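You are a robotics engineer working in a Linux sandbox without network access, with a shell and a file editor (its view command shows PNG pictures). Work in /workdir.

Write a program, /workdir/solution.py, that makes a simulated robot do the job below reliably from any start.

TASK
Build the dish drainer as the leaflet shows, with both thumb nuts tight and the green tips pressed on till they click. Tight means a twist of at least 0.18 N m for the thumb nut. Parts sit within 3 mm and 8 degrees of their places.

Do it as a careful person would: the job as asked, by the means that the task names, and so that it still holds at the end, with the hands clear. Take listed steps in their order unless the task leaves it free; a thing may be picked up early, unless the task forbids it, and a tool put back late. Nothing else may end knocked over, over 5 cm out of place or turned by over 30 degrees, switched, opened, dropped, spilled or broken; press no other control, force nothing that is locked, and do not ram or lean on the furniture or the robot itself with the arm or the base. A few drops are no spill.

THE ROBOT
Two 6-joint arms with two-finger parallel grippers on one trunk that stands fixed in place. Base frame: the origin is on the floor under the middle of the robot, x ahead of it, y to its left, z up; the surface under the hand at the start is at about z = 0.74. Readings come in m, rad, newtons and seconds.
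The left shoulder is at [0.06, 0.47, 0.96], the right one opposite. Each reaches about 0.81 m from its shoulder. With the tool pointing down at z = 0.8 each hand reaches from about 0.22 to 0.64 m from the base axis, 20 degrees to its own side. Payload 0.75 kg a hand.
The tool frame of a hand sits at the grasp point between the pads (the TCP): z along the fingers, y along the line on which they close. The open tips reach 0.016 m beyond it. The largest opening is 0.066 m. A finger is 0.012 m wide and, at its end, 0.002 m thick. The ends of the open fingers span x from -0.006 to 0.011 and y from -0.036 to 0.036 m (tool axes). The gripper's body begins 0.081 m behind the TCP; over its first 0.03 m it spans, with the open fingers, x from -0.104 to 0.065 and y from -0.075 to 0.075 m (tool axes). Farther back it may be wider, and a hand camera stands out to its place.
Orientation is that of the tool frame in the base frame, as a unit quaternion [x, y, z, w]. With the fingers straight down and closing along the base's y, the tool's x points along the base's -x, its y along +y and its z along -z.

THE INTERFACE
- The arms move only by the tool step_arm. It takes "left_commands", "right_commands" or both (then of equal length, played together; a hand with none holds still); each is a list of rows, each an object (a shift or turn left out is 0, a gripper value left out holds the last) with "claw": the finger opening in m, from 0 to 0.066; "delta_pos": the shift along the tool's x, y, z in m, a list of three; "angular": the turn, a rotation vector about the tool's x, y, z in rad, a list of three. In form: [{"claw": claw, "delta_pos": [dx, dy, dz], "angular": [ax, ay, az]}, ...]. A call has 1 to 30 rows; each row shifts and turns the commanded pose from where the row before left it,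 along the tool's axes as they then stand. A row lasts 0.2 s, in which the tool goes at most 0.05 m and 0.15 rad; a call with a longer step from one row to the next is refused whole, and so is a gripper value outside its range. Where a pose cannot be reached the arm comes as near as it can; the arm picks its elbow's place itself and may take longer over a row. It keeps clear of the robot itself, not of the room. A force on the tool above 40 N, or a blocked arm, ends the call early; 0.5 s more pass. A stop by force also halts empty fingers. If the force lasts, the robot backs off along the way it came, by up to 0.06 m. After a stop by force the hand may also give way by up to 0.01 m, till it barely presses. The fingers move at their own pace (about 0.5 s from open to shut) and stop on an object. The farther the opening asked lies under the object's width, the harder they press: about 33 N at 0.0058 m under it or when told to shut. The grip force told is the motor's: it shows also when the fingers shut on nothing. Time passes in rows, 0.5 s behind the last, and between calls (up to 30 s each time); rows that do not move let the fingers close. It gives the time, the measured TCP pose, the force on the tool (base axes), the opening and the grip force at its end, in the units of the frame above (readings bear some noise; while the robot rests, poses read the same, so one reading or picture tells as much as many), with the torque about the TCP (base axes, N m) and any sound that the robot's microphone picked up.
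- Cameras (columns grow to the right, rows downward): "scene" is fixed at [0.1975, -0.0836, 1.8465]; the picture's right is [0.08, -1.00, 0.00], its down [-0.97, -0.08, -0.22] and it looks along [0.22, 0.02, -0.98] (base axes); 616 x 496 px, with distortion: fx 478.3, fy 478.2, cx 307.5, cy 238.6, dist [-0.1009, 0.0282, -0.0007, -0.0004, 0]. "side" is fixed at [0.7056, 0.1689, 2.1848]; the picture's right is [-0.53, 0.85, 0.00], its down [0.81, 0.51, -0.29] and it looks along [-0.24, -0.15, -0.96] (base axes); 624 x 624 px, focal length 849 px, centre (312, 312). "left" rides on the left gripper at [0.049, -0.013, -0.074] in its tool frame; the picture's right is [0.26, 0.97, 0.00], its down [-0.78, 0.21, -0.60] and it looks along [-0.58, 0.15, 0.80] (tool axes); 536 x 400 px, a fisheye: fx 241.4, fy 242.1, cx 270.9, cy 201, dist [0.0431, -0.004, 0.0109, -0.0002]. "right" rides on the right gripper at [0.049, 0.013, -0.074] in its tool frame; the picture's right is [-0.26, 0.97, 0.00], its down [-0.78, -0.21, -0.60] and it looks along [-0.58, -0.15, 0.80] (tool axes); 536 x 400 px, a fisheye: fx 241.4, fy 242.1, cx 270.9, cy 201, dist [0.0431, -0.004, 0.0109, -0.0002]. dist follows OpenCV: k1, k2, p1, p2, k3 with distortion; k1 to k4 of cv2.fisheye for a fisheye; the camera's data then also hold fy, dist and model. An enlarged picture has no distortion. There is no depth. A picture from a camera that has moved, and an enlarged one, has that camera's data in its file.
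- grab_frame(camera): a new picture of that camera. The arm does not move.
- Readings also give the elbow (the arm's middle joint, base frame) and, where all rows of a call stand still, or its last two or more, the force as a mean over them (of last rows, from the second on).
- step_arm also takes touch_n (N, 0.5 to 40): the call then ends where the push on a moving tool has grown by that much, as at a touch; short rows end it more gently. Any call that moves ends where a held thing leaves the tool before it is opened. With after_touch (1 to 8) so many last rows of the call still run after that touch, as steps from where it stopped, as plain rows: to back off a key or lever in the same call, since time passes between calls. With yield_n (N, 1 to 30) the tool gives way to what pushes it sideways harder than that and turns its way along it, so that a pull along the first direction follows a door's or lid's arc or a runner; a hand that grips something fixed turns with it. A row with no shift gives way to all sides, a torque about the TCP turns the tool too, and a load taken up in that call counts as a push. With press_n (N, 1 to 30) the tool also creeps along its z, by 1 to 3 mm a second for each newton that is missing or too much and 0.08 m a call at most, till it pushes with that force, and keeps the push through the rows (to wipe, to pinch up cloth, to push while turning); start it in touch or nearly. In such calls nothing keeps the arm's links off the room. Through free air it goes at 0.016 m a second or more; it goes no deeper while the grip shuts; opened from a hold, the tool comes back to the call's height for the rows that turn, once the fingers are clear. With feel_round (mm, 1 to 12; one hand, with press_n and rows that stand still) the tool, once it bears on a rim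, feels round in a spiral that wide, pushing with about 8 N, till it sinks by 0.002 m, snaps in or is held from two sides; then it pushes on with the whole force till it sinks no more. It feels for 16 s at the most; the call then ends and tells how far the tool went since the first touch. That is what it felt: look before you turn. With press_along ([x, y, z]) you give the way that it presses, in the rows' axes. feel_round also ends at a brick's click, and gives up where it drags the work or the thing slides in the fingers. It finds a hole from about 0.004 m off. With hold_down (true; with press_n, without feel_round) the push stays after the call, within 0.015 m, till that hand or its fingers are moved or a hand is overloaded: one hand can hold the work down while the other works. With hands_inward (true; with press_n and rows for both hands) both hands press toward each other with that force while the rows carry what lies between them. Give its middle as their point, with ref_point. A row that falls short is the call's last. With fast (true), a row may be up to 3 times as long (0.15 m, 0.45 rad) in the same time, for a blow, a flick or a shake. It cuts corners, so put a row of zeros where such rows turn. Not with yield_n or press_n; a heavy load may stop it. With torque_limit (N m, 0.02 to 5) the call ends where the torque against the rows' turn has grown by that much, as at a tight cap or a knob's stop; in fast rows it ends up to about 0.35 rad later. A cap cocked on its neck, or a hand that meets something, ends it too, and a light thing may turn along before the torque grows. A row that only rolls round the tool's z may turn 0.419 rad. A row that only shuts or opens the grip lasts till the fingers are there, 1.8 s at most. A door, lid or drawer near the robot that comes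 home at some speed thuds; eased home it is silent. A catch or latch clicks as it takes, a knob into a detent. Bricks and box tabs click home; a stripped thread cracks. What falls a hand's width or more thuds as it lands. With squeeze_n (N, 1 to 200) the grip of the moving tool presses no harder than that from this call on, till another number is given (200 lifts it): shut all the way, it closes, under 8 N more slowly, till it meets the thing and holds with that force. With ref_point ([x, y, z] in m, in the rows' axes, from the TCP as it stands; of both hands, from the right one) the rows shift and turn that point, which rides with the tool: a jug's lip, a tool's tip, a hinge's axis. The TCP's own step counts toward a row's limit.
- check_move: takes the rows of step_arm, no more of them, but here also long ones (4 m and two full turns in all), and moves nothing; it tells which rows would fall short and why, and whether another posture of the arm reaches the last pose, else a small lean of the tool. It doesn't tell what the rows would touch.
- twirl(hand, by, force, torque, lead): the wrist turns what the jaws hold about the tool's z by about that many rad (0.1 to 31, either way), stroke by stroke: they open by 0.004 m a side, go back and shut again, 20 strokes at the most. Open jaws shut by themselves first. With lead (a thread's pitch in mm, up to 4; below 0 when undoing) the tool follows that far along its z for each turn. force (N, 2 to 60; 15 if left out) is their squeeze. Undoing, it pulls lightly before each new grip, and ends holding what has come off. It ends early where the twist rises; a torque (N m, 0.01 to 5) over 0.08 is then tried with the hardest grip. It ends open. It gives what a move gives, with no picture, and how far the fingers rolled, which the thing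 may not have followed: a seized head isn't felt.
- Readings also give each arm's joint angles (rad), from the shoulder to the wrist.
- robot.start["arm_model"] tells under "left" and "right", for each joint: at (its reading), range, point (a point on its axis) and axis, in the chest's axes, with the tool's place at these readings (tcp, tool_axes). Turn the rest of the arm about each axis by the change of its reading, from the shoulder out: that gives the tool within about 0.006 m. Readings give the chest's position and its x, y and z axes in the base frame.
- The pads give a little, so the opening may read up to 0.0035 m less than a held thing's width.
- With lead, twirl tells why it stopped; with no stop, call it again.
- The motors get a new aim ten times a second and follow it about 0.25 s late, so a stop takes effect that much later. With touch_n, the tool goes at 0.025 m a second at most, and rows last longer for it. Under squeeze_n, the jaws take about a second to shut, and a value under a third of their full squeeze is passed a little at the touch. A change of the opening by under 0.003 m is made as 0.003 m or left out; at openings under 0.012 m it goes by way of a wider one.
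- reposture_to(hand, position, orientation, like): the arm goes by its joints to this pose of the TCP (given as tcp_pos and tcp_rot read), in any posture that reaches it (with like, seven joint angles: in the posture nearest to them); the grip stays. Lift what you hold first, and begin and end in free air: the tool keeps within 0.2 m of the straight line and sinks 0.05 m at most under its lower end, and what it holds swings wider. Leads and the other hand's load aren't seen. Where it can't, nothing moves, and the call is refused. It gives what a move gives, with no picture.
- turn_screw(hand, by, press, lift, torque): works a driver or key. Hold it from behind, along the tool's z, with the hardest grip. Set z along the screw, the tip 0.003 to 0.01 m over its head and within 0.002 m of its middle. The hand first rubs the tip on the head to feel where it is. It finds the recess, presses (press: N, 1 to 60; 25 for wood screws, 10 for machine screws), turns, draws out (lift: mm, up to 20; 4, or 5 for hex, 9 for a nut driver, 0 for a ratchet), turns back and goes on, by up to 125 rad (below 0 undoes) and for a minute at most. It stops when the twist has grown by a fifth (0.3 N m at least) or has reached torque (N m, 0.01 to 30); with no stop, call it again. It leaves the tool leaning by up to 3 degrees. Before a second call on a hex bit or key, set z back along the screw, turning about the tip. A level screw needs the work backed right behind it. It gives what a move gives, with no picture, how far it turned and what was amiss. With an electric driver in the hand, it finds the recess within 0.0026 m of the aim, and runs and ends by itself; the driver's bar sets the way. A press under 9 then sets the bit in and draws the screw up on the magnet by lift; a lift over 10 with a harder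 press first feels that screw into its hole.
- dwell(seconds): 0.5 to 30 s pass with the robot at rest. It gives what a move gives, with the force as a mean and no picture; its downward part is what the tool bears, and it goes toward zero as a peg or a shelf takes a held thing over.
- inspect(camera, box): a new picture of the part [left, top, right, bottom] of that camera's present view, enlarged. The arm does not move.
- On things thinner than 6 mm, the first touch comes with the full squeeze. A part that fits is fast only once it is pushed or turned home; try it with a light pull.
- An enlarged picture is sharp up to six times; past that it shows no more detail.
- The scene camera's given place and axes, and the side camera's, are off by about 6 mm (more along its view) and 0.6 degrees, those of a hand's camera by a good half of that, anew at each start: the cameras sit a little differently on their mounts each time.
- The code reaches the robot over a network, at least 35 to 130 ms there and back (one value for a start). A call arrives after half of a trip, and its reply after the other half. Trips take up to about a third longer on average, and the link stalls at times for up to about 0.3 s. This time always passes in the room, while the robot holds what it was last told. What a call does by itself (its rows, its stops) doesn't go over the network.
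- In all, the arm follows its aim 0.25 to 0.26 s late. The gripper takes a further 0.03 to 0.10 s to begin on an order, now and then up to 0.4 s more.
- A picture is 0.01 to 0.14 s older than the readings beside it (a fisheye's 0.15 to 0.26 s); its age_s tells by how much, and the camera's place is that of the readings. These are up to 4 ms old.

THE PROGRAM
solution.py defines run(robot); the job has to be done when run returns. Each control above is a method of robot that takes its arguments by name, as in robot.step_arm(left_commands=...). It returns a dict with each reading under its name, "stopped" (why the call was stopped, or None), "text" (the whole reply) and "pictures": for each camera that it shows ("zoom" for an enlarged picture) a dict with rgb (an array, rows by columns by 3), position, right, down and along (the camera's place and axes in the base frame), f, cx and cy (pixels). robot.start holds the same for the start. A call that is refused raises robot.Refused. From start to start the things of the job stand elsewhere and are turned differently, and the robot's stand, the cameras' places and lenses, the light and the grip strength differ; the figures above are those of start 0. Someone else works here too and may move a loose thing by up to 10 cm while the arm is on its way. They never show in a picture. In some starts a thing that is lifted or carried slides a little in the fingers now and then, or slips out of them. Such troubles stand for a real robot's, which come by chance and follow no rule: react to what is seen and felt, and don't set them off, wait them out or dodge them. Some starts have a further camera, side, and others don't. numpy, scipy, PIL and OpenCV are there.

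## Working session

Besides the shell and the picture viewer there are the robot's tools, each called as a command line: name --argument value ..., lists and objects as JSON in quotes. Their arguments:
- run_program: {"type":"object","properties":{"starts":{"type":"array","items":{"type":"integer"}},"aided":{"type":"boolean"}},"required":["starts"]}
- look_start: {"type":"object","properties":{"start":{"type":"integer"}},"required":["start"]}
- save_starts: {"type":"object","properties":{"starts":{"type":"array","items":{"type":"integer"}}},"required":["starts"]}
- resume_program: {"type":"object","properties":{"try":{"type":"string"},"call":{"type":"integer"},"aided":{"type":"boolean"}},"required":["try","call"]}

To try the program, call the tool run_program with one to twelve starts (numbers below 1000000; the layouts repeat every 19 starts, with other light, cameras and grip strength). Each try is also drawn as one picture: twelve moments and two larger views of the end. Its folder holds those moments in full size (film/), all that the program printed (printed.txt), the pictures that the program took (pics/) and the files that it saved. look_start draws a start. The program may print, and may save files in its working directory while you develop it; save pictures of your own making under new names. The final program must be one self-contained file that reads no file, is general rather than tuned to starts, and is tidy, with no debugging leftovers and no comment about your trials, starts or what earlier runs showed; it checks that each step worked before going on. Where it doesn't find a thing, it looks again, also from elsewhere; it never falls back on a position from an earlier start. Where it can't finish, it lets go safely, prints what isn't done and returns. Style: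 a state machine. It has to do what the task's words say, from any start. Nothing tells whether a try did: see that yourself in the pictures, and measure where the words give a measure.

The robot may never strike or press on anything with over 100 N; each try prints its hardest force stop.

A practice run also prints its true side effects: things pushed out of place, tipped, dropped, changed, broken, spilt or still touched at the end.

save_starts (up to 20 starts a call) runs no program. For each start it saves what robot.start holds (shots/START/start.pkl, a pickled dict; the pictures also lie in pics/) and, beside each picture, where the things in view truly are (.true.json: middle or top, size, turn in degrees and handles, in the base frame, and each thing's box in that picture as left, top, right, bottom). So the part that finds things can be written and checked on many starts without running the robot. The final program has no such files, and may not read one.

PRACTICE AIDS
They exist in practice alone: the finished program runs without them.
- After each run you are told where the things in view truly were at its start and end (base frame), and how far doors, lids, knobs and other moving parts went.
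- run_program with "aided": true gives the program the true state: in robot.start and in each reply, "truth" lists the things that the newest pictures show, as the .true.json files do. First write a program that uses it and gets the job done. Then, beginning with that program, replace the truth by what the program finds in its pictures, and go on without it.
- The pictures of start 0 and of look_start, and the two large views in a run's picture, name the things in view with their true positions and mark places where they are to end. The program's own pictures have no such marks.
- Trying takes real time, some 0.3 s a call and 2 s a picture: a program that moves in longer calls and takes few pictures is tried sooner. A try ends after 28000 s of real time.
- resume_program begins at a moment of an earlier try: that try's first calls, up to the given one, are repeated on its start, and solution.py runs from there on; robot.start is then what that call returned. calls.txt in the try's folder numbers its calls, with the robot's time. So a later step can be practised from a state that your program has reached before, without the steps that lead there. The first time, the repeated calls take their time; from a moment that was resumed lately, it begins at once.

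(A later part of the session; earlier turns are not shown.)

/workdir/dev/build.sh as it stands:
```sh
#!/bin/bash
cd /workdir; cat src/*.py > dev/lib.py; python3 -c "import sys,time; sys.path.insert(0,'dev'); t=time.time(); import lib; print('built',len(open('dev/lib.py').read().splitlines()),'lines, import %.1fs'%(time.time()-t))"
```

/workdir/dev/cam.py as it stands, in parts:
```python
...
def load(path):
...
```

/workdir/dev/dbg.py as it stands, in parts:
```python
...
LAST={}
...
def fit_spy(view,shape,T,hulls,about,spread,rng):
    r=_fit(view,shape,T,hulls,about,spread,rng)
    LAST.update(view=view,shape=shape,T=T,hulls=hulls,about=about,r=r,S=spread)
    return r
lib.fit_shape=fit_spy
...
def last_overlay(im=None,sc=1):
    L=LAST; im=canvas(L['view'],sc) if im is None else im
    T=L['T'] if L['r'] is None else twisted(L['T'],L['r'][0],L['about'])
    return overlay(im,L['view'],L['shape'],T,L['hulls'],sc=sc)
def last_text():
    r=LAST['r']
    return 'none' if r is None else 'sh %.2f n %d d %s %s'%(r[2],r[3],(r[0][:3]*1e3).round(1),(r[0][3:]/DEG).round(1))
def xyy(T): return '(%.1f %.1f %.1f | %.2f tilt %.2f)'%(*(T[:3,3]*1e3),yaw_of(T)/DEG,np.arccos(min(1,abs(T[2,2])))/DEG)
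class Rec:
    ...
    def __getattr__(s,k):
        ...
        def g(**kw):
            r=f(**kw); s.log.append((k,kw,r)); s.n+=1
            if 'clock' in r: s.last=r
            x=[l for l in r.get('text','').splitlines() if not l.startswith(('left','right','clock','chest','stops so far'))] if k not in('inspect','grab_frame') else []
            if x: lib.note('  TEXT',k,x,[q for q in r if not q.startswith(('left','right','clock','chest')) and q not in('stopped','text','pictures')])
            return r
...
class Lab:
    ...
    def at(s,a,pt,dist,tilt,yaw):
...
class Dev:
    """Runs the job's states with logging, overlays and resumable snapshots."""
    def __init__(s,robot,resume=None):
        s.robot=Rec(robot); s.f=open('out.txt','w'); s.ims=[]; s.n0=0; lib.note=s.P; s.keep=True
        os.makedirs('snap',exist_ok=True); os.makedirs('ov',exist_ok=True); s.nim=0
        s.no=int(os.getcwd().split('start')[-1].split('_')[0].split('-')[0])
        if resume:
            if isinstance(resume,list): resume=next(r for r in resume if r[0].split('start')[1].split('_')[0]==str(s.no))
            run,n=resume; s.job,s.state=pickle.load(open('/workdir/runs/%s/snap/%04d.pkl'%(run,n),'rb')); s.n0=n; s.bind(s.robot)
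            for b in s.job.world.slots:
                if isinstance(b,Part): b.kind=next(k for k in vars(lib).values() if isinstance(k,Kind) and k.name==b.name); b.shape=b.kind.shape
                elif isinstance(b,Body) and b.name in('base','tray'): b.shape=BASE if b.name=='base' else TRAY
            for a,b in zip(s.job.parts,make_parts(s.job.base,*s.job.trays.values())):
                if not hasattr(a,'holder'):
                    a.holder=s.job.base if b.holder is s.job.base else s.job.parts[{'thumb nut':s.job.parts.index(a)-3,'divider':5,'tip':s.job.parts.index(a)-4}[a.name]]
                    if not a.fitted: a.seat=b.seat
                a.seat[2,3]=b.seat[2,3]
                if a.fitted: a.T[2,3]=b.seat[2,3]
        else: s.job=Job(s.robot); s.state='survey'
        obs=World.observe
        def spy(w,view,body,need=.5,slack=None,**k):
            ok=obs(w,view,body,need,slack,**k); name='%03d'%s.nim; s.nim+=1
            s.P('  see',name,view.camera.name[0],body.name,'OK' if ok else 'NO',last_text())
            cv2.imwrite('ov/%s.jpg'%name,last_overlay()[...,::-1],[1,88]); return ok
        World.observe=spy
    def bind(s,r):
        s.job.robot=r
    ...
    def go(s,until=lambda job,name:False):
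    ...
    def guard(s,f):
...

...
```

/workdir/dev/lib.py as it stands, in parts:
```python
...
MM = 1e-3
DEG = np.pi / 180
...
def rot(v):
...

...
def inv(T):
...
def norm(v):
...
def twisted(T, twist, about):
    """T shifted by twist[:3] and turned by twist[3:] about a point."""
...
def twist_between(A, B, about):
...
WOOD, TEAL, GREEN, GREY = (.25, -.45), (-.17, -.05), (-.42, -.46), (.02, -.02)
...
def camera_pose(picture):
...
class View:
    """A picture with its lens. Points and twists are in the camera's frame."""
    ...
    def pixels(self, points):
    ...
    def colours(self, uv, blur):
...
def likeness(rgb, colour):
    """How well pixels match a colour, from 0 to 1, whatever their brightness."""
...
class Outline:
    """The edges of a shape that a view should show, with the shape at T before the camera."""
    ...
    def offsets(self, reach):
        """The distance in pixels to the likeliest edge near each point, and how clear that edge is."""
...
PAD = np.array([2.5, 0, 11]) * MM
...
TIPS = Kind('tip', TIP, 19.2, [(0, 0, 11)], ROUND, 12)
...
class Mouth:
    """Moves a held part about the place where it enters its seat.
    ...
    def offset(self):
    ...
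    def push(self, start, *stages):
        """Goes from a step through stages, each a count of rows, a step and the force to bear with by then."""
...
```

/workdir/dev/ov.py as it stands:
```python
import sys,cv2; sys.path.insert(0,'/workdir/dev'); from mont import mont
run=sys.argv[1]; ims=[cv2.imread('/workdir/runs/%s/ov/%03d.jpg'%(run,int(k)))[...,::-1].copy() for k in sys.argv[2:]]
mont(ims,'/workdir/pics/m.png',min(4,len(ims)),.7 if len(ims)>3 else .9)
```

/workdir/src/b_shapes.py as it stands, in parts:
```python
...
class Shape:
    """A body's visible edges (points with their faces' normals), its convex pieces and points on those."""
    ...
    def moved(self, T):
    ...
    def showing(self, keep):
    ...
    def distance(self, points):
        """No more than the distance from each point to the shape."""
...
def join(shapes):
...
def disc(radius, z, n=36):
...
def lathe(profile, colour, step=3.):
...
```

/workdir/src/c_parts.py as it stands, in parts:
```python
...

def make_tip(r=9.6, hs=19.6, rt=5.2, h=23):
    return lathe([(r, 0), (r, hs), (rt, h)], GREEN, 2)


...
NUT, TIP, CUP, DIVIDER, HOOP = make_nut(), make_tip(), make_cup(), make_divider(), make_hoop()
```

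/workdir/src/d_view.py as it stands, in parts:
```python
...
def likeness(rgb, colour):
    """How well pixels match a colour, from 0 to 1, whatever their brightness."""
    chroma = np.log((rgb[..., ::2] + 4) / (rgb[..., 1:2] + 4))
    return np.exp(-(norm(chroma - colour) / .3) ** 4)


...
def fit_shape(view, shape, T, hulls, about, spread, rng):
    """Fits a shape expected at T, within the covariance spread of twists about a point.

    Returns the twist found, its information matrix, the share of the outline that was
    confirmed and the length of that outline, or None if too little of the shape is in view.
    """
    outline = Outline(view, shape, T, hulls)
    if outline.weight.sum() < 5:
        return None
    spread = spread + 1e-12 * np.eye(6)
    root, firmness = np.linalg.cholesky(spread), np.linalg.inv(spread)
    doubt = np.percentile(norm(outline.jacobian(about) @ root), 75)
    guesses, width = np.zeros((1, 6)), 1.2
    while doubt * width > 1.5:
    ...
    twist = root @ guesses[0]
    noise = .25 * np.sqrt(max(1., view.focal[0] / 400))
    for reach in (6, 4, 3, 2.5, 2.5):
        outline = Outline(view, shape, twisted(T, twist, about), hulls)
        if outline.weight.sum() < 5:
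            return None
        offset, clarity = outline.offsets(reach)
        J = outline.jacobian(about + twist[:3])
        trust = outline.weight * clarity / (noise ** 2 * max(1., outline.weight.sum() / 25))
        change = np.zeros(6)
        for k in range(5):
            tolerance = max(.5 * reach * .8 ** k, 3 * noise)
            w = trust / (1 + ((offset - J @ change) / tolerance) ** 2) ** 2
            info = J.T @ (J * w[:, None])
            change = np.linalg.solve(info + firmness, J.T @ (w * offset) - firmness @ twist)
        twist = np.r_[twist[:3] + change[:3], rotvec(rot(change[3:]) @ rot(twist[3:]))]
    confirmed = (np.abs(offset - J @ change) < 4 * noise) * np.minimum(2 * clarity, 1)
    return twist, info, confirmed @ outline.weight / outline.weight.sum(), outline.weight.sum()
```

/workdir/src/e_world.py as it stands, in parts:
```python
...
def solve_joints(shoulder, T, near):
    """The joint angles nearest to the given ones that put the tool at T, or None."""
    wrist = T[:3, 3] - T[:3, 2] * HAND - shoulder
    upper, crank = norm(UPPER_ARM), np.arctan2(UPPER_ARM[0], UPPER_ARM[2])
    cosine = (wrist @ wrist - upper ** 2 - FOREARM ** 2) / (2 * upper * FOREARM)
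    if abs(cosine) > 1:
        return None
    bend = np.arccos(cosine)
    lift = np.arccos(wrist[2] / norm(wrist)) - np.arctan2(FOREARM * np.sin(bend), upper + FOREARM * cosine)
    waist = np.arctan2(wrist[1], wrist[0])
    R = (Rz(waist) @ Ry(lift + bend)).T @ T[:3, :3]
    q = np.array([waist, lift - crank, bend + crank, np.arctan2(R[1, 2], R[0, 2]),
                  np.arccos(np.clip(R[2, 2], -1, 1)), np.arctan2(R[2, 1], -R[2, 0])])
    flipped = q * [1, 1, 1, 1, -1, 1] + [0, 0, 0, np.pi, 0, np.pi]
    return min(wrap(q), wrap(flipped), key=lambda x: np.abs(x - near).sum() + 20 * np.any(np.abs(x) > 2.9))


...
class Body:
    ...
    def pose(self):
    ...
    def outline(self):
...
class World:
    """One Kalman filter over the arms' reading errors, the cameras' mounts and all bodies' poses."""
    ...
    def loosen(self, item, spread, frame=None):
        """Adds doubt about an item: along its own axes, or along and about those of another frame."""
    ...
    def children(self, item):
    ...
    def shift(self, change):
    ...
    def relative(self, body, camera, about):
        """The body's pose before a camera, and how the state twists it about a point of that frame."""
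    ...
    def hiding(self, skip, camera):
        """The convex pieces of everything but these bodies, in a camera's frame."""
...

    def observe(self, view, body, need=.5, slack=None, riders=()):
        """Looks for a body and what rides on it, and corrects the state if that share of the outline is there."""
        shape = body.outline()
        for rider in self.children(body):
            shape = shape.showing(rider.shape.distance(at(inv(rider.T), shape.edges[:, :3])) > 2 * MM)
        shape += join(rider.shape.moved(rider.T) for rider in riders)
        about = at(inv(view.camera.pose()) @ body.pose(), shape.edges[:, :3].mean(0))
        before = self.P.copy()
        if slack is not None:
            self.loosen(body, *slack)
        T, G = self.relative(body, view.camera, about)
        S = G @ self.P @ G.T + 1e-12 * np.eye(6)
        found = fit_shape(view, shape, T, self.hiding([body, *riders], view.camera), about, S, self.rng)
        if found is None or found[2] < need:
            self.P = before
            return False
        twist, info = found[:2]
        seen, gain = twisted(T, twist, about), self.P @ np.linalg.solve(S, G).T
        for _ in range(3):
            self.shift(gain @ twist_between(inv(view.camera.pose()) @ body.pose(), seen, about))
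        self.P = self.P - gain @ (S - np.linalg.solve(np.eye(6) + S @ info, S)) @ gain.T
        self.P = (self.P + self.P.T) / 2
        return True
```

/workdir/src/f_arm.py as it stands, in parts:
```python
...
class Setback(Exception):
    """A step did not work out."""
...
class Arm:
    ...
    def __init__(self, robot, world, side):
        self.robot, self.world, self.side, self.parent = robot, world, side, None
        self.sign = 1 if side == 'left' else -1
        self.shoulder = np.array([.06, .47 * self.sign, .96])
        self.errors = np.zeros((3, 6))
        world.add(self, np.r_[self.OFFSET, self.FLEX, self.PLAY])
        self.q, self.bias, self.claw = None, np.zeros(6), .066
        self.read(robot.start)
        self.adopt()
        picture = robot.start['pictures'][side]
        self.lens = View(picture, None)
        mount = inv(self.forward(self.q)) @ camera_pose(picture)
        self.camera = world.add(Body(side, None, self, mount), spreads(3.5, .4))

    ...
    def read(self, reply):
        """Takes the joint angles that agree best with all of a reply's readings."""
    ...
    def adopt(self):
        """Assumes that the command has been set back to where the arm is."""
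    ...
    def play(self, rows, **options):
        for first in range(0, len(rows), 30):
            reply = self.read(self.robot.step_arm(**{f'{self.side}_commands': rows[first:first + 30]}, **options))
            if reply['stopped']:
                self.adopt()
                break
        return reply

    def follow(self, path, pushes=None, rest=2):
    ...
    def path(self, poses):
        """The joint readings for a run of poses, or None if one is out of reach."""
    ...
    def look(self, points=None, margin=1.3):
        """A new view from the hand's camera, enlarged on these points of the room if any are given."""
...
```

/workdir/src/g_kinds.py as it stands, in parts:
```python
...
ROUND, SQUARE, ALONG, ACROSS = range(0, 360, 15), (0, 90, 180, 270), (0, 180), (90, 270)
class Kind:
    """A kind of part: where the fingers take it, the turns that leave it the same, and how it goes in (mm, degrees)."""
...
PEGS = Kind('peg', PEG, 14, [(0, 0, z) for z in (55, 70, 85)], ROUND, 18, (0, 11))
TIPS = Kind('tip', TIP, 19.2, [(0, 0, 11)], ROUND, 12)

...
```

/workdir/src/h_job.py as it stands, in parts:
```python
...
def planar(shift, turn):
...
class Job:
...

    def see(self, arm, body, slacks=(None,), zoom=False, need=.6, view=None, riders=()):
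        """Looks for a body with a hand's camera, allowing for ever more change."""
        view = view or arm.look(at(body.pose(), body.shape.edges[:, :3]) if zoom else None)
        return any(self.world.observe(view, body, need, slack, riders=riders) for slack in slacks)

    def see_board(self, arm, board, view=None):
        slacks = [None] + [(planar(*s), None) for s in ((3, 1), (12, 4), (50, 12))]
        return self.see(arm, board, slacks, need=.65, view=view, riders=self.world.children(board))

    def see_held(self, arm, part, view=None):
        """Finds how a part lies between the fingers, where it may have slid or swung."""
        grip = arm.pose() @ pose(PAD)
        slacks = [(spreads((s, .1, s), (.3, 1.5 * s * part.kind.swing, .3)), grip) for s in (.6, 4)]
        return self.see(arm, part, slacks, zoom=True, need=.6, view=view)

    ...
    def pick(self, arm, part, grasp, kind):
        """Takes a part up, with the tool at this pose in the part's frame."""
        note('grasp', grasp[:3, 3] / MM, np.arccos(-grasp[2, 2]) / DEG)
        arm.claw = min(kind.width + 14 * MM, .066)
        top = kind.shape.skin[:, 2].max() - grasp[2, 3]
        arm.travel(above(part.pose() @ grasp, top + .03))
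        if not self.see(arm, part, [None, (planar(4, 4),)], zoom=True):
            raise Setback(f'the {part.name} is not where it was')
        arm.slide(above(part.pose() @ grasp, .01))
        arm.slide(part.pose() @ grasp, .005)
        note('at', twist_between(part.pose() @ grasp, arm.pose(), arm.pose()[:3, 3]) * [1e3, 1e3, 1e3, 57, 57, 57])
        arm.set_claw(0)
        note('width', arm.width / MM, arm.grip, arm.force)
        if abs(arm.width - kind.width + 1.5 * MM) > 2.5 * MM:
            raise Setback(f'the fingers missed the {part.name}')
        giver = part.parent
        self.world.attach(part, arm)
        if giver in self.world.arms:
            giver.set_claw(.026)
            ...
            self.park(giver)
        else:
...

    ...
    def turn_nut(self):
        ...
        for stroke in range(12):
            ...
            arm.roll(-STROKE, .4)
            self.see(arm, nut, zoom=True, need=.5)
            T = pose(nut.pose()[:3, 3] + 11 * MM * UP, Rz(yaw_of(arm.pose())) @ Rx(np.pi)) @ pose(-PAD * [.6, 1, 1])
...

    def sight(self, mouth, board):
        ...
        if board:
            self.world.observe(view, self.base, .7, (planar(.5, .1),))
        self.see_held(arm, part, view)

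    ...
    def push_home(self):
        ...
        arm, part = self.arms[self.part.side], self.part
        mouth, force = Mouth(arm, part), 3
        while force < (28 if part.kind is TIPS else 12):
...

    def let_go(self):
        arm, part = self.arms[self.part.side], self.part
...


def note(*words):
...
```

View /workdir/pics/m.png

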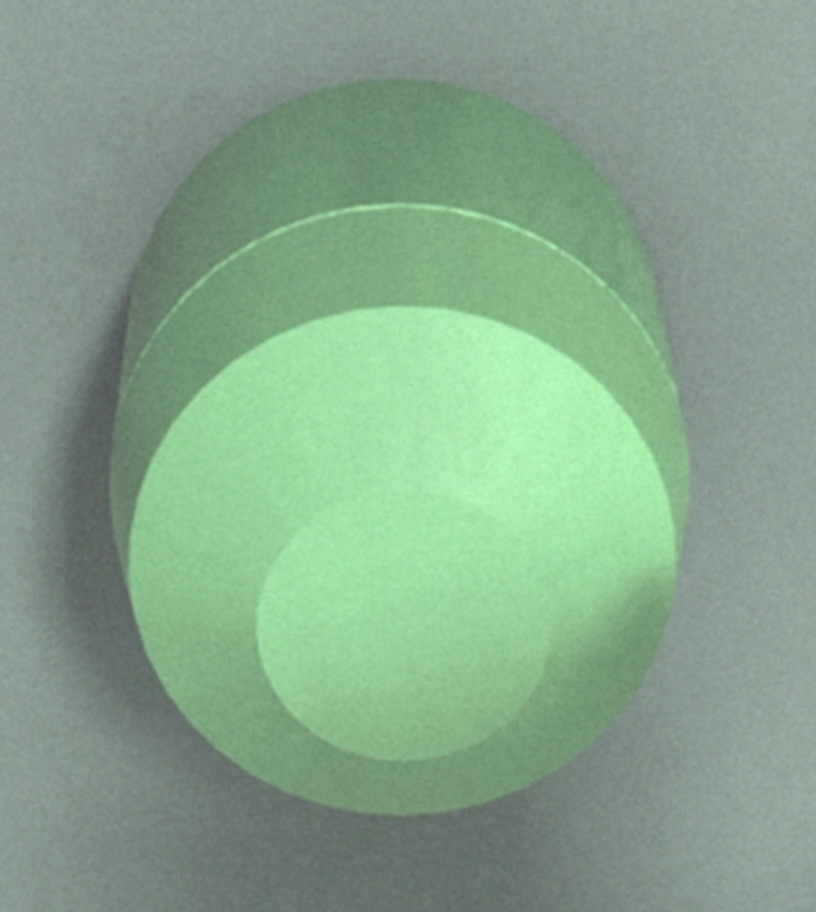

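```bash
cd /workdir; cat > dev/tip1.py <<'E'
from dbg import *
import json
from scipy.optimize import least_squares
p=json.load(open('/workdir/runs/027_start0/pics/725_zoom.json')); p['rgb']=np.array(Image.open('/workdir/runs/027_start0/pics/725_zoom.png').convert('RGB'))
v=View(p,None)
job,_=pickle.load(open('/workdir/runs/027_start0/snap/0661.pkl','rb'))
C=camera_pose(p); T0=inv(C)@job.parts[16].pose()
cv=lambda x,y:np.array([(x+.5)/2.4-.5+110,(y+.5)/2.4-.5+90])
pts={0:[(398,78),(300,96),(500,98),(200,168),(600,175),(150,235),(645,245)],1:[(402,204),(300,222),(500,222),(200,272),(600,281),(130,375),(672,385),(689,470),(110,470)],
2:[(404,306),(300,322),(500,322),(200,390),(600,383),(129,555),(677,555),(402,815),(250,775),(560,768),(160,680),(640,685)],3:[(403,760),(257,622),(548,630),(403,491),(300,722),(500,724)]}
def res(x):
    T=T0@pose(x[:3]*MM,rot([x[3]*DEG,x[4]*DEG,0])); prof=[(x[5],0),(10.5,x[6]),(x[7],x[8]),(x[9],23)]; r=[]
    for k,(rr,z) in enumerate(prof):
        uv=v.pixels(at(T,disc(rr,z,3000)*MM))
        r+=[norm(uv-cv(*q)).min() for q in pts[k]]
    return np.r_[r,x[3:5]*.2]
best=None
for s in range(30):
    rng=np.random.default_rng(s)
    r=least_squares(res,np.r_[rng.normal(size=3)*6,0,0,10.3,13,9.5,19.5,5],diff_step=None,x_scale=1)
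    if best is None or r.cost<best.cost: best=r
print(best.x,best.cost,best.fun)
E
cd dev; python3 tip1.py
```

```text
[-2.86 -5.84  5.13 -0.35  2.58 10.46 12.67  9.5  18.98  4.93] 6.839233429354241 [ 0.41  0.23  0.59  1.38  0.85  0.69  0.34  0.22  0.61  0.7   2.29  0.54  0.32  0.17  0.09  0.36  0.35  0.67  0.06  0.56  0.24  0.71  0.76  0.2   0.41  0.19  0.53  0.18
  0.21  0.05  0.26  0.17  0.26  0.3  -0.07  0.52]
```

```bash
cd /workdir; python3 - <<'E'
import re
s=open('src/c_parts.py').read()
s=s.replace('''def make_tip(r=9.6, hs=19.6, rt=5.2, h=23):
    return lathe([(r, 0), (r, hs), (rt, h)], GREEN, 2)''','''def make_tip():
    return lathe([(10.45, 0), (10.5, 12.7), (9.5, 19), (5, 23)], GREEN, 2)''')
open('src/c_parts.py','w').write(s)
s=open('src/g_kinds.py').read()
s=s.replace("TIPS = Kind('tip', TIP, 19.2, [(0, 0, 11)], ROUND, 12)","TIPS = Kind('tip', TIP, 21, [(0, 0, 8)], ROUND, 12, pad=PAD * [.6, 1, 1])")
open('src/g_kinds.py','w').write(s)
E
dev/build.sh; cat > solution.py <<'E'
import sys; sys.path.insert(0,'/workdir/dev')
from dbg import *
def run(robot):
    d=Dev(robot,[('027_start0',661)]); d.guard(lambda: d.go(lambda j,n: n=='fetch' and j.parts[17].fitted))
E
```

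```text
built 1392 lines, import 0.6s
```

resume_program --try "027_start0" --call 661

```text
start 0: the program ran to its end; ended at 1097 s after 2 calls; force stops 0; side effects: none; picture: runs/028_start0/film.png
truly, at the start (base frame, m): dish drainer base middle [0.457, 0.007, 0.752], turned -87.0 degrees; plate hoop middle [0.418, 0.415, 0.793], turned -90.0 degrees; plate hoop middle [0.418, 0.371, 0.793], turned -90.0 degrees; plate hoop middle [0.418, 0.327, 0.793], turned -90.0 degrees; plate hoop middle [0.418, 0.283, 0.793], turned -90.0 degrees; plate hoop middle [0.418, 0.239, 0.793], turned -90.0 degrees; bottle peg middle [0.354, -0.245, 0.801], turned -88.0 degrees; bottle peg middle [0.416, -0.243, 0.801], turned -88.0 degrees; bottle peg middle [0.478, -0.24, 0.801], turned -88.0 degrees; bottle peg middle [0.54, -0.238, 0.801], turned -88.0 degrees; rail post middle [0.553, -0.352, 0.818], turned -88.0 degrees; rail post middle [0.493, -0.355, 0.818], turned -88.0 degrees; cloth rail middle [0.456, -0.416, 0.774], turned 2.0 degrees; cutlery cup middle [0.558, 0.38, 0.8], turned -90.0 degrees; cup divider middle [0.555, 0.265, 0.795], turned 0.0 degrees; peg tip middle [0.346, -0.303, 0.771], turned -88.0 degrees
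truly, at the end (base frame, m): dish drainer base middle [0.461, 0.004, 0.752], turned -87.0 degrees; plate hoop middle [0.422, 0.147, 0.795], turned -86.0 degrees; plate hoop middle [0.424, 0.114, 0.795], turned -87.0 degrees; plate hoop middle [0.426, 0.077, 0.795], turned -86.0 degrees; plate hoop middle [0.428, 0.039, 0.795], turned -87.0 degrees; plate hoop middle [0.43, 0.007, 0.795], turned -87.0 degrees; bottle peg middle [0.387, -0.131, 0.803], turned -70.0 degrees; bottle peg middle [0.382, -0.051, 0.803], turned -75.0 degrees; bottle peg middle [0.454, -0.127, 0.803], turned -88.0 degrees; bottle peg middle [0.449, -0.047, 0.803], turned -72.0 degrees; rail post middle [0.548, -0.026, 0.82], turned 0.0 degrees; rail post middle [0.537, 0.158, 0.82], turned -87.0 degrees; cloth rail middle [0.542, 0.065, 0.878], turned 94.0 degrees; cutlery cup middle [0.533, -0.107, 0.787], turned -87.0 degrees; cup divider middle [0.532, -0.108, 0.802], turned -87.0 degrees; peg tip middle [0.346, -0.303, 0.771], turned -88.0 degrees
```

```bash
cd /workdir; cat runs/028_start0/out.txt | cut -c1-150 | head; python3 dev/ov.py 028_start0 0 1
```

```text
1093 == call 661 fetch tip
1093 grasp [-0.14  0.52 19.09] 5
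1097   see 000 r tip NO sh 0.60 n 49 d [ 0.6 -0.1  0. ] [ 0.3 -0.1 -0.1]
1097   see 001 r tip NO sh 0.59 n 49 d [ 0.6 -0.1  0.1] [ 0.3 -0.2  0. ]
1097  try: f()
         ~^^
  File "solution.py", line 4, in <lambda>
    d=Dev(robot,[('027_start0',661)]); d.guard(lambda: d.go(lambda j,n: n=='fetch' and j.parts[17].fitted))
                                                       ~~~~^^^^^^^^^^^^^^^^^^^^^^^^^^^^^^^^^^^^^^^^^^^^^^^
  File "/workdir/dev/dbg.py", line 122, in go
```

View /workdir/pics/m.png

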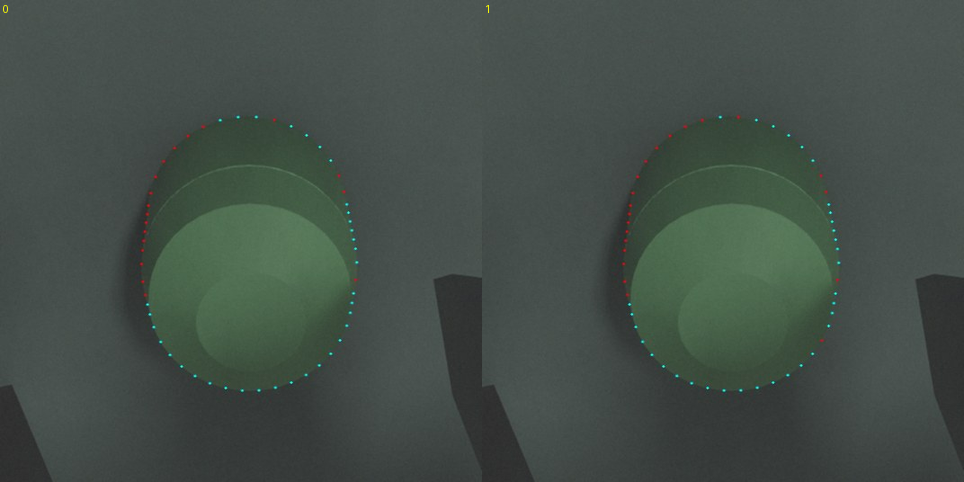

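```bash
cd /workdir; df -h . | tail -1; python3 - <<'E'
s=open('dev/dbg.py').read()
s=s.replace("""            cv2.imwrite('ov/%s.jpg'%name,last_overlay()[...,::-1],[1,88]); return ok""","""            cv2.imwrite('ov/%s.jpg'%name,last_overlay()[...,::-1],[1,88])
            if LAST['r'] is None or LAST['r'][2]<.75 or s.nim%4==0: save_fit('ov/%s.pkl'%name,body.name)
            return ok""")
s+='''
def save_fit(path,name):
    import copy
    L=dict(LAST); v=copy.copy(L['view']); v.blurred={}; v.camera=None; L['png']=cv2.imencode('.png',v.rgb.astype(np.uint8))[1]; v.rgb=None; L['view']=v; L['name']=name
    L['shape']=Shape(L['shape'].edges.astype(np.float32),L['shape'].hulls); pickle.dump(L,open(path,'wb'))
def load_fit(path):
    L=pickle.load(open(path,'rb')); L['view'].rgb=cv2.imdecode(L['png'],1).astype(np.float32); L['shape'].edges=L['shape'].edges.astype(float); return L
'''
open('dev/dbg.py','w').write(s)
E
cat > dev/tip2.py <<'E'
from dbg import *
import json
p=json.load(open('/workdir/runs/027_start0/pics/725_zoom.json')); p['rgb']=np.array(Image.open('/workdir/runs/027_start0/pics/725_zoom.png').convert('RGB'))
v=View(p,None)
job,_=pickle.load(open('/workdir/runs/027_start0/snap/0661.pkl','rb'))
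C=camera_pose(p); T=inv(C)@job.parts[16].pose()@pose(np.array([-2.86,-5.84,5.13])*MM,rot([-.35*DEG,2.58*DEG,0]))
o=Outline(v,TIP,T,[]); d,c=o.offsets(2.5)
ix=np.argsort(np.arctan2(*(o.uv-o.uv.mean(0)).T))
for i in ix[::2]:
    a,b=v.colours((o.uv[i]+np.array([[-3],[3]])*o.normal[i])[None],1.)[0]
    print(o.uv[i].round(),'%.1f %.2f'%(d[i],c[i]),a.round(),b.round(),np.log((a[::2]+4)/(a[1]+4)),'%.2f'%likeness(a,GREEN))
E
cd dev; python3 tip2.py
```

```text
/dev/vda        252G  3.1G   79G   4% /
[260. 124.] 1.1 0.27 [57. 74. 59.] [68. 77. 72.] [-0.24 -0.2 ] 0.30
[222. 136.] 0.6 0.26 [56. 73. 59.] [65. 74. 69.] [-0.24 -0.2 ] 0.30
[191. 161.] 1.0 0.17 [55. 67. 56.] [64. 72. 68.] [-0.19 -0.17] 0.10
[171. 195.] 1.7 0.12 [51. 62. 54.] [63. 70. 66.] [-0.18 -0.14] 0.04
[163. 227.] 1.0 0.16 [54. 65. 56.] [46. 51. 49.] [-0.17 -0.14] 0.03
[161. 246.] 0.6 0.18 [56. 69. 58.] [47. 51. 49.] [-0.19 -0.16] 0.09
[158. 265.] 0.3 0.20 [54. 67. 55.] [47. 52. 49.] [-0.2  -0.18] 0.14
[156. 291.] 0.5 0.19 [56. 68. 57.] [49. 54. 52.] [-0.18 -0.16] 0.08
[161. 325.] -2.5 0.73 [69. 90. 71.] [50. 55. 52.] [-0.25 -0.23] 0.44
[166. 346.] -0.3 0.78 [71. 97. 72.] [51. 57. 54.] [-0.29 -0.28] 0.74
[178. 377.] -0.1 0.66 [69. 93. 70.] [54. 61. 56.] [-0.28 -0.27] 0.68
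[203. 404.] -0.0 0.55 [66. 86. 66.] [55. 61. 57.] [-0.26 -0.25] 0.55
[235. 422.] -0.1 0.42 [62. 80. 63.] [55. 60. 58.] [-0.23 -0.23] 0.37
[271. 429.] -0.2 0.42 [62. 79. 62.] [54. 60. 57.] [-0.23 -0.24] 0.40
[309. 425.] -0.1 0.46 [62. 80. 62.] [54. 59. 56.] [-0.24 -0.24] 0.45
[342. 410.] -0.3 0.46 [61. 80. 62.] [61. 69. 65.] [-0.25 -0.24] 0.48
[369. 385.] -0.3 0.47 [60. 78. 60.] [67. 75. 71.] [-0.25 -0.24] 0.49
[386. 352.] 0.0 0.36 [63. 81. 63.] [72. 81. 76.] [-0.24 -0.24] 0.43
[392. 327.] -0.2 0.77 [ 75. 103.  76.] [71. 80. 76.] [-0.3  -0.29] 0.81
[396. 302.] 0.4 0.42 [72. 95. 73.] [71. 81. 76.] [-0.26 -0.25] 0.57
[395. 266.] -0.2 0.56 [69. 92. 70.] [70. 79. 75.] [-0.28 -0.26] 0.64
[391. 246.] -0.9 0.68 [72. 96. 74.] [69. 78. 74.] [-0.28 -0.25] 0.62
[387. 228.] -0.1 0.45 [68. 89. 70.] [68. 76. 72.] [-0.26 -0.23] 0.47
[382. 205.] 0.0 0.28 [67. 86. 69.] [65. 74. 71.] [-0.24 -0.21] 0.35
[366. 170.] 0.3 0.41 [63. 83. 66.] [68. 78. 73.] [-0.26 -0.22] 0.42
[337. 142.] 0.4 0.38 [60. 80. 63.] [68. 78. 73.] [-0.27 -0.23] 0.52
[301. 126.] 0.4 0.34 [57. 75. 60.] [68. 77. 72.] [-0.25 -0.21] 0.37
```

```bash
cd /workdir; python3 - <<'E'
s=open('src/d_view.py').read()
s=s.replace('''    """How well pixels match a colour, from 0 to 1, whatever their brightness."""
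    chroma = np.log((rgb[..., ::2] + 4) / (rgb[..., 1:2] + 4))
    return np.exp(-(norm(chroma - colour) / .3) ** 4)''','''    """How well pixels match a colour, from 0 to 1, given that colours are paler in the dark."""
    chroma = np.log((rgb[..., ::2] + 4) / (rgb[..., 1:2] + 4))
    return np.exp(-(norm(chroma - colour * np.clip(rgb[..., 1:2] / 130, .6, 1)) / .28) ** 4)''')
open('src/d_view.py','w').write(s)
E
dev/build.sh; cd dev; python3 tip2.py | awk 'NR%3==0'
```

```text
built 1392 lines, import 0.5s
[191. 161.] 1.0 0.62 [55. 67. 56.] [64. 72. 68.] [-0.19 -0.17] 0.96
[161. 246.] 0.6 0.76 [56. 69. 58.] [47. 51. 49.] [-0.19 -0.16] 0.96
[161. 325.] -2.5 0.59 [69. 90. 71.] [50. 55. 52.] [-0.25 -0.23] 0.98
[203. 404.] -0.0 0.76 [66. 86. 66.] [55. 61. 57.] [-0.26 -0.25] 1.00
[309. 425.] -0.1 0.75 [62. 80. 62.] [54. 59. 56.] [-0.24 -0.24] 1.00
[386. 352.] 0.0 0.63 [63. 81. 63.] [72. 81. 76.] [-0.24 -0.24] 1.00
[395. 266.] -0.2 0.73 [69. 92. 70.] [70. 79. 75.] [-0.28 -0.26] 1.00
[382. 205.] 0.0 0.59 [67. 86. 69.] [65. 74. 71.] [-0.24 -0.21] 0.98
[301. 126.] 0.4 0.58 [57. 75. 60.] [68. 77. 72.] [-0.25 -0.21] 1.00
```

resume_program --try "027_start0" --call 661

```text
start 0: the program ran to its end; ended at 1189 s after 74 calls; force stops 0; side effects: none; picture: runs/029_start0/film.png
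truly, at the start (base frame, m): dish drainer base middle [0.457, 0.007, 0.752], turned -87.0 degrees; plate hoop middle [0.418, 0.415, 0.793], turned -90.0 degrees; plate hoop middle [0.418, 0.371, 0.793], turned -90.0 degrees; plate hoop middle [0.418, 0.327, 0.793], turned -90.0 degrees; plate hoop middle [0.418, 0.283, 0.793], turned -90.0 degrees; plate hoop middle [0.418, 0.239, 0.793], turned -90.0 degrees; bottle peg middle [0.354, -0.245, 0.801], turned -88.0 degrees; bottle peg middle [0.416, -0.243, 0.801], turned -88.0 degrees; bottle peg middle [0.478, -0.24, 0.801], turned -88.0 degrees; bottle peg middle [0.54, -0.238, 0.801], turned -88.0 degrees; rail post middle [0.553, -0.352, 0.818], turned -88.0 degrees; rail post middle [0.493, -0.355, 0.818], turned -88.0 degrees; cloth rail middle [0.456, -0.416, 0.774], turned 2.0 degrees; cutlery cup middle [0.558, 0.38, 0.8], turned -90.0 degrees; cup divider middle [0.555, 0.265, 0.795], turned 0.0 degrees; peg tip middle [0.346, -0.303, 0.771], turned -88.0 degrees
truly, at the end (base frame, m): dish drainer base middle [0.461, 0.004, 0.752], turned -87.0 degrees; plate hoop middle [0.422, 0.147, 0.795], turned -86.0 degrees; plate hoop middle [0.424, 0.114, 0.795], turned -87.0 degrees; plate hoop middle [0.426, 0.077, 0.795], turned -86.0 degrees; plate hoop middle [0.428, 0.039, 0.795], turned -87.0 degrees; plate hoop middle [0.43, 0.007, 0.795], turned -87.0 degrees; bottle peg middle [0.387, -0.131, 0.803], turned -70.0 degrees; bottle peg middle [0.382, -0.051, 0.803], turned -75.0 degrees; bottle peg middle [0.454, -0.127, 0.803], turned -88.0 degrees; bottle peg middle [0.449, -0.047, 0.803], turned -72.0 degrees; rail post middle [0.548, -0.026, 0.82], turned 0.0 degrees; rail post middle [0.537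, 0.158, 0.82], turned -87.0 degrees; cloth rail middle [0.542, 0.065, 0.878], turned 94.0 degrees; cutlery cup middle [0.533, -0.107, 0.787], turned -87.0 degrees; cup divider middle [0.532, -0.108, 0.802], turned -87.0 degrees; peg tip middle [0.346, -0.303, 0.771], turned -88.0 degrees
```

```bash
cd /workdir; cat runs/029_start0/out.txt | sed 's/  */ /g; s/\[ /[/g' | cut -c1-170 | head -90
```

```text
1093 == call 661 fetch tip
1093 grasp [-0.14 0.52 19.09] 5
1097 see 000 r tip OK sh 0.99 n 49 d [0.3 -0. -0. ] [0.5 -0.2 0. ]
1101 at [-0.28 -0.01 -0.67 0.05 0.05 0.01]
1102 width 19.4 32.8 [2.2 1.1 -0.2]
1105 see 001 r tip OK sh 0.85 n 37 d [0.4 0.4 -0.2] [0.2 0.2 1.1]
1105 held [-0.47 0.61 -0.96 -0.72 -0.03 0.75] 19.4
1105 == call 668 lower_in tip
1109 see 002 r base OK sh 0.69 n 489 d [-0.6 -0.6 0.2] [0.1 -0.1 0.1]
1109 see 003 r peg OK sh 0.74 n 64 d [-0.5 0.1 0.1] [0.2 0. 0. ]
1112 see 004 r tip OK sh 0.82 n 37 d [0. 0. -0.] [0. 0. 0.]
1112 hover [-0.93 0.14 5.37] [-0.09 0.07 -0.03]
1114 see 005 r tip OK sh 0.82 n 37 d [0. -0. -0.] [-0. -0. 0.1]
1114 down [1.44 0.27 -2.37] [0.49 -0.42 -0.1 ] 0
1114 == call 675 push_home tip
1117 see 006 r tip OK sh 0.82 n 37 d [-0. 0. 0.] [0. -0.1 0. ]
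1117 home 3 [1.93 0.35 -6.82] [2.2 4. 9.8]
1119 see 007 r tip OK sh 0.81 n 37 d [0. 0. -0.] [0. -0.1 0. ]
1119 home 3 [1.93 1.13 -6.92] [0.6 0.4 9.9]
1121 see 008 r tip OK sh 0.80 n 37 d [0. 0. -0.] [-0.1 0. -0. ]
1121 home 7 [2.06 1.03 -7.79] [-3.1 -2.1 10.1]
1124 see 009 r tip OK sh 0.81 n 37 d [-0. -0. -0.] [-0.1 -0.1 0. ]
1124 home 11 [1.8 0.56 -7.83] [-1.2 -2.5 14. ]
1126 TEXT step_arm ['heard: snap'] ['heard', 'stops so far']
1126 see 010 r tip OK sh 0.81 n 37 d [0. 0. -0.] [-0. -0.1 -0. ]
1126 home 15 [1.6 0.54 -11.97] [1.1 2.1 16.4]
1128 see 011 r tip OK sh 0.82 n 37 d [-0. 0. 0.] [0.1 0. -0.1]
1128 home 15 [-2.14 0.81 -11.53] [1.5 1.8 4.4]
1130 see 012 r tip OK sh 0.82 n 37 d [0. 0. -0.] [0. -0.1 0. ]
1130 home 19 [0.39 0.38 -12.07] [-1.2 -2. 15. ]
1132 see 013 r tip OK sh 0.81 n 37 d [0. 0. 0.] [0.1 -0.1 0. ]
1132 home 23 [-1.59 0.47 -11.87] [0.4 1.3 11.7]
1135 see 014 r tip OK sh 0.81 n 37 d [0. 0. 0.] [0.1 -0. -0. ]
1135 home 27 [-0.68 0.29 -12.16] [-3.7 -3.2 17.9]
1135 == call 693 let_go tip
1140 see 015 r base OK sh 0.75 n 522 d [-0.6 -0.8 0.2] [0.1 -0.1 -0. ]
1140 see 016 r tip OK sh 1.00 n 49 d [0.2 1.6 -1.3] [0.9 0.8 -1.1]
1140 seated [-0.16 0.16 2.01 -0.77 -0.39 0.59]
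1140 == call 698 choose tip
1140 == call 698 fetch tip
1140 grasp [-0.39 1.45 19. ] 0
1146 see 017 r tip OK sh 0.95 n 49 d [0.8 0. -0.1] [0.5 0. -0.2]
1149 at [-0.65 1.07 0.14 -0.06 0.11 0.3 ]
1151 width 19.4 32.5 [1.9 0.6 0.4]
1153 see 018 r tip OK sh 0.85 n 37 d [1.4 0.3 -1. ] [-0. -0. -0.3]
1153 held [-0.27 0.61 -0.77 0.15 -0.07 0.07] 19.4
1153 == call 705 lower_in tip
1157 see 019 r base OK sh 0.70 n 383 d [-0.7 -0.5 0. ] [0.1 -0.1 -0.1]
1157 see 020 r peg OK sh 0.76 n 60 d [0.4 0. -0.2] [-0.3 -0.1 -0.1]
1160 see 021 r tip OK sh 0.76 n 37 d [-0. -0. 0.] [-0. 0. 0.1]
1160 hover [-1.54 0.13 6.11] [-0.11 0.3 -0.12]
1162 see 022 r tip OK sh 0.77 n 37 d [-0. -0. -0.1] [-0.2 -0.1 0.1]
1162 down [1.24 0.9 -2.89] [0.44 -0.51 -0.14] 0
1162 == call 712 push_home tip
1165 see 023 r tip OK sh 0.75 n 37 d [0. 0. -0.] [-0. -0.1 0. ]
1165 home 3 [1.76 0.43 -7.1 ] [1.9 0.8 8.5]
1167 see 024 r tip OK sh 0.77 n 37 d [0. 0. -0.] [-0. -0.1 0.2]
1167 home 3 [2.39 0.56 -7.15] [-3.5 -3.5 7.8]
1169 see 025 r tip OK sh 0.77 n 37 d [-0. -0. 0.] [-0. -0.1 0.1]
1169 home 7 [1.99 -0.38 -7.9 ] [1.3 0.9 11.9]
1172 see 026 r tip OK sh 0.76 n 37 d [0. -0. 0.] [-0. -0. -0.]
1172 home 11 [1.93 0.16 -8.77] [-2.2 -2.4 11.6]
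1174 TEXT step_arm ['heard: snap'] ['heard', 'stops so far']
1174 see 027 r tip OK sh 0.78 n 37 d [0. 0. -0.] [0.1 -0. -0. ]
1174 home 15 [0.79 -0.19 -12.47] [3.2 2.6 16.5]
1176 see 028 r tip OK sh 0.78 n 37 d [-0. -0. -0.] [-0. 0. 0.]
1176 home 15 [-1.22 -0.01 -12.29] [4.9 3.1 5.2]
1178 see 029 r tip OK sh 0.75 n 37 d [0. 0. 0.] [0. -0. 0.1]
1178 home 19 [0.33 -0.24 -12.49] [-2.1 -1.6 13.2]
1181 see 030 r tip OK sh 0.77 n 37 d [-0. -0. 0.] [-0. 0. 0.]
1181 home 23 [-1.01 0.32 -12.62] [3.9 4.2 10.5]
1183 see 031 r tip OK sh 0.77 n 37 d [0. 0. -0.] [-0. -0. -0.1]
1183 home 27 [0.21 0.22 -12.48] [-2.2 -1.6 14. ]
1183 == call 730 let_go tip
1188 see 032 r base OK sh 0.80 n 390 d [-0.3 -0.4 0. ] [0. -0. -0.]
1188 see 033 r tip OK sh 0.98 n 49 d [-0.5 1.2 0.6] [0.3 -0. 0.5]
1188 seated [-0.22 1.13 0.4 -0.28 0.08 -0.17]
1188 == call 735 choose tip
1188 == call 735 fetch tip
```

```bash
cd /workdir; python3 - <<'E'
s=open('src/e_world.py').read()
i=s.index('    def observe(')
s=s[:i]+'''    def observe(self, view, body, slacks=((),), need=.5, riders=()):
        """Looks for a body and what rides on it, allowing for ever more change.

        Corrects the state by the best fit, if that confirms the needed share of the outline.
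        """
        shape = body.outline()
        for rider in self.children(body):
            shape = shape.showing(rider.shape.distance(at(inv(rider.T), shape.edges[:, :3])) > 2 * MM)
        shape += join(rider.shape.moved(rider.T) for rider in riders)
        about = at(inv(view.camera.pose()) @ body.pose(), shape.edges[:, :3].mean(0))
        T, G = self.relative(body, view.camera, about)
        hulls, before, best = self.hiding([body, *riders], view.camera), self.P, None
        for slack in slacks:
            self.P = before.copy()
            if slack:
                self.loosen(body, *slack)
            S = G @ self.P @ G.T + 1e-12 * np.eye(6)
            twist, info, share = fit_shape(view, shape, T, hulls, about, S, self.rng)
            if share >= need:
                best, need = (self.P, S, twist, info), share + .05
            need += .03
            if need > .88:
                break
        if best is None:
            self.P = before
            return False
        P, S, twist, info = best
        seen, gain = twisted(T, twist, about), P @ np.linalg.solve(S, G).T
        for _ in range(3):
            self.shift(gain @ twist_between(inv(view.camera.pose()) @ body.pose(), seen, about))
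        P = P - gain @ (S - np.linalg.solve(np.eye(6) + S @ info, S)) @ gain.T
        self.P = (P + P.T) / 2
        return True

'''
open('src/e_world.py','w').write(s)

s=open('src/d_view.py').read()
s=s.replace('''    Returns the twist found, its information matrix, the share of the outline that was
    confirmed and the length of that outline, or None if too little of the shape is in view.
''','''    Returns the twist found, its information matrix and the share of the outline that was confirmed.
''').replace('''        return None
    spread = spread''','''        return None, None, 0.
    spread = spread''').replace('''            return None
        offset, clarity''','''            return None, None, 0.
        offset, clarity''').replace(", outline.weight.sum()\n","\n")
open('src/d_view.py','w').write(s)

s=open('src/f_arm.py').read()
s=s.replace('''            if reply['stopped']:
                self.adopt()
                break
        return reply
''','''            self.snapped |= 'snap' in str(reply.get('heard'))
            if reply['stopped']:
                self.adopt()
                if 'torque grew' in reply['stopped']:
                    break
                raise Setback(reply['stopped'])
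        return reply
''').replace("self.q, self.bias, self.claw = None, np.zeros(6), .066","self.q, self.bias, self.claw, self.snapped = None, np.zeros(6), .066, False")
open('src/f_arm.py','w').write(s)

s=open('src/h_job.py').read()
def rep(a,b,n=1):
    global s
    assert s.count(a)>=1,a
    s=s.replace(a,b)
rep('''    def see(self, arm, body, slacks=(None,), zoom=False, need=.6, view=None, riders=()):
        """Looks for a body with a hand's camera, allowing for ever more change."""
        view = view or arm.look(at(body.pose(), body.shape.edges[:, :3]) if zoom else None)
        return any(self.world.observe(view, body, need, slack, riders=riders) for slack in slacks)
''','''    def see(self, arm, body, slacks=((),), need=.5, view=None):
        """Looks for a body in an enlarged picture of a hand's camera."""
        return self.world.observe(view or arm.look(at(body.pose(), body.shape.edges[:, :3])), body, slacks, need)
''')
rep('''        slacks = [None] + [(planar(*s), None) for s in ((3, 1), (12, 4), (50, 12))]
        return self.see(arm, board, slacks, need=.65, view=view, riders=self.world.children(board))''',
'''        slacks = [()] + [(planar(*s),) for s in ((3, 1), (12, 4), (50, 12))]
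        return self.world.observe(view or arm.look(), board, slacks, .5, self.world.children(board))''')
rep("for s in (.6, 4)]","for s in (.6, 3, 8)]")
rep("self.see(arm, part, slacks, zoom=True, need=.6, view=view)","self.see(arm, part, slacks, .42, view)")
rep("[None, (planar(4, 4),)], zoom=True)","[(), (planar(4, 4),)])")
rep("self.world.observe(view, self.base, .7, (planar(.5, .1),))","self.see(arm, self.base, [(planar(.5, .1),)], .7, view)")
rep(", zoom=True, need=.5)",")")
rep(", zoom=True)",")")
i=s.index("        mouth, force = Mouth(arm, part), 3"); j=s.index("    def let_go")
s=s[:i]+'''        mouth, force, arm.snapped = Mouth(arm, part), 3, False
        while force < (32 if part.kind is TIPS else 16):
            before = mouth.offset()[2]
            mouth.push((0, 0, before, 0, 0), (4, (0, 0, max(before - 9, -part.kind.depth), 0, 0), (0, 0, -force)))
            self.see_held(arm, part)
            note('home', force, mouth.offset(), arm.force)
            stuck, left = mouth.offset()[2] > before - 1, mouth.offset()[2] + part.kind.depth
            if arm.snapped if part.kind is TIPS else stuck and left < .6 * force:
                return self.let_go
            force += 4 * stuck
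        raise Setback(f'the {part.name} does not go home')

'''+s[j:]
open('src/h_job.py','w').write(s)

s=open('dev/dbg.py').read()
i=s.index("        def spy(w,view"); j=s.index("        World.observe=spy")
s=s[:i]+'''        def spy(w,view,body,*a,**k):
            FITS.clear(); ok=obs(w,view,body,*a,**k); name='%03d'%s.nim; s.nim+=1
            sc=[f['r'][2]-.05*min(i,1)-.03*i for i,f in enumerate(FITS)]; b=int(np.argmax(sc)); LAST.update(FITS[b])
            s.P('  see',name,view.camera.name[0],body.name,'OK' if ok else 'NO',last_text(),*(['k%d'%b,np.array([f['r'][2] for f in FITS])] if len(FITS)>1 else []))
            cv2.imwrite('ov/%s.jpg'%name,last_overlay()[...,::-1],[1,85])
            if LAST['r'][2]<.7 or s.nim%6==0: save_fit('ov/%s.pkl'%name,body.name)
            return ok
'''+s[j:]
s=s.replace("LAST={}","LAST={}; FITS=[]").replace("S=spread)\n","S=spread); FITS.append(dict(LAST))\n")
s=s.replace("T=L['T'] if L['r'] is None else","T=L['T'] if L['r'][0] is None else").replace("return 'none' if r is None else 'sh %.2f n %d d %s %s'%(r[2],r[3],","return 'none' if r[0] is None else 'sh %.2f d %s %s'%(r[2],")
s=s.replace("if x: lib.note('  TEXT',k,x,[q for q in r if not q.startswith(('left','right','clock','chest')) and q not in('stopped','text','pictures')])","if x: lib.note('  TEXT',k,x)")
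s=s.replace("s.n0=n; s.bind(s.robot)","s.n0=n; s.bind(s.robot)\n            for a in s.job.arms.values(): a.__dict__.setdefault('snapped',False)")
open('dev/dbg.py','w').write(s)
E
dev/build.sh; grep -n "zoom=\|observe(" src/h_job.py; cat > solution.py <<'E'
import sys; sys.path.insert(0,'/workdir/dev')
from dbg import *
def run(robot):
    d=Dev(robot); d.guard(d.go)
E
```

```text
built 1402 lines, import 0.7s
26:        return self.world.observe(view or arm.look(at(body.pose(), body.shape.edges[:, :3])), body, slacks, need)
30:        return self.world.observe(view or arm.look(), board, slacks, .5, self.world.children(board))
89:        self.world.observe(view, self.base, need=.3)
94:            self.world.observe(view, tray, need=.3, riders=self.world.children(tray))
```

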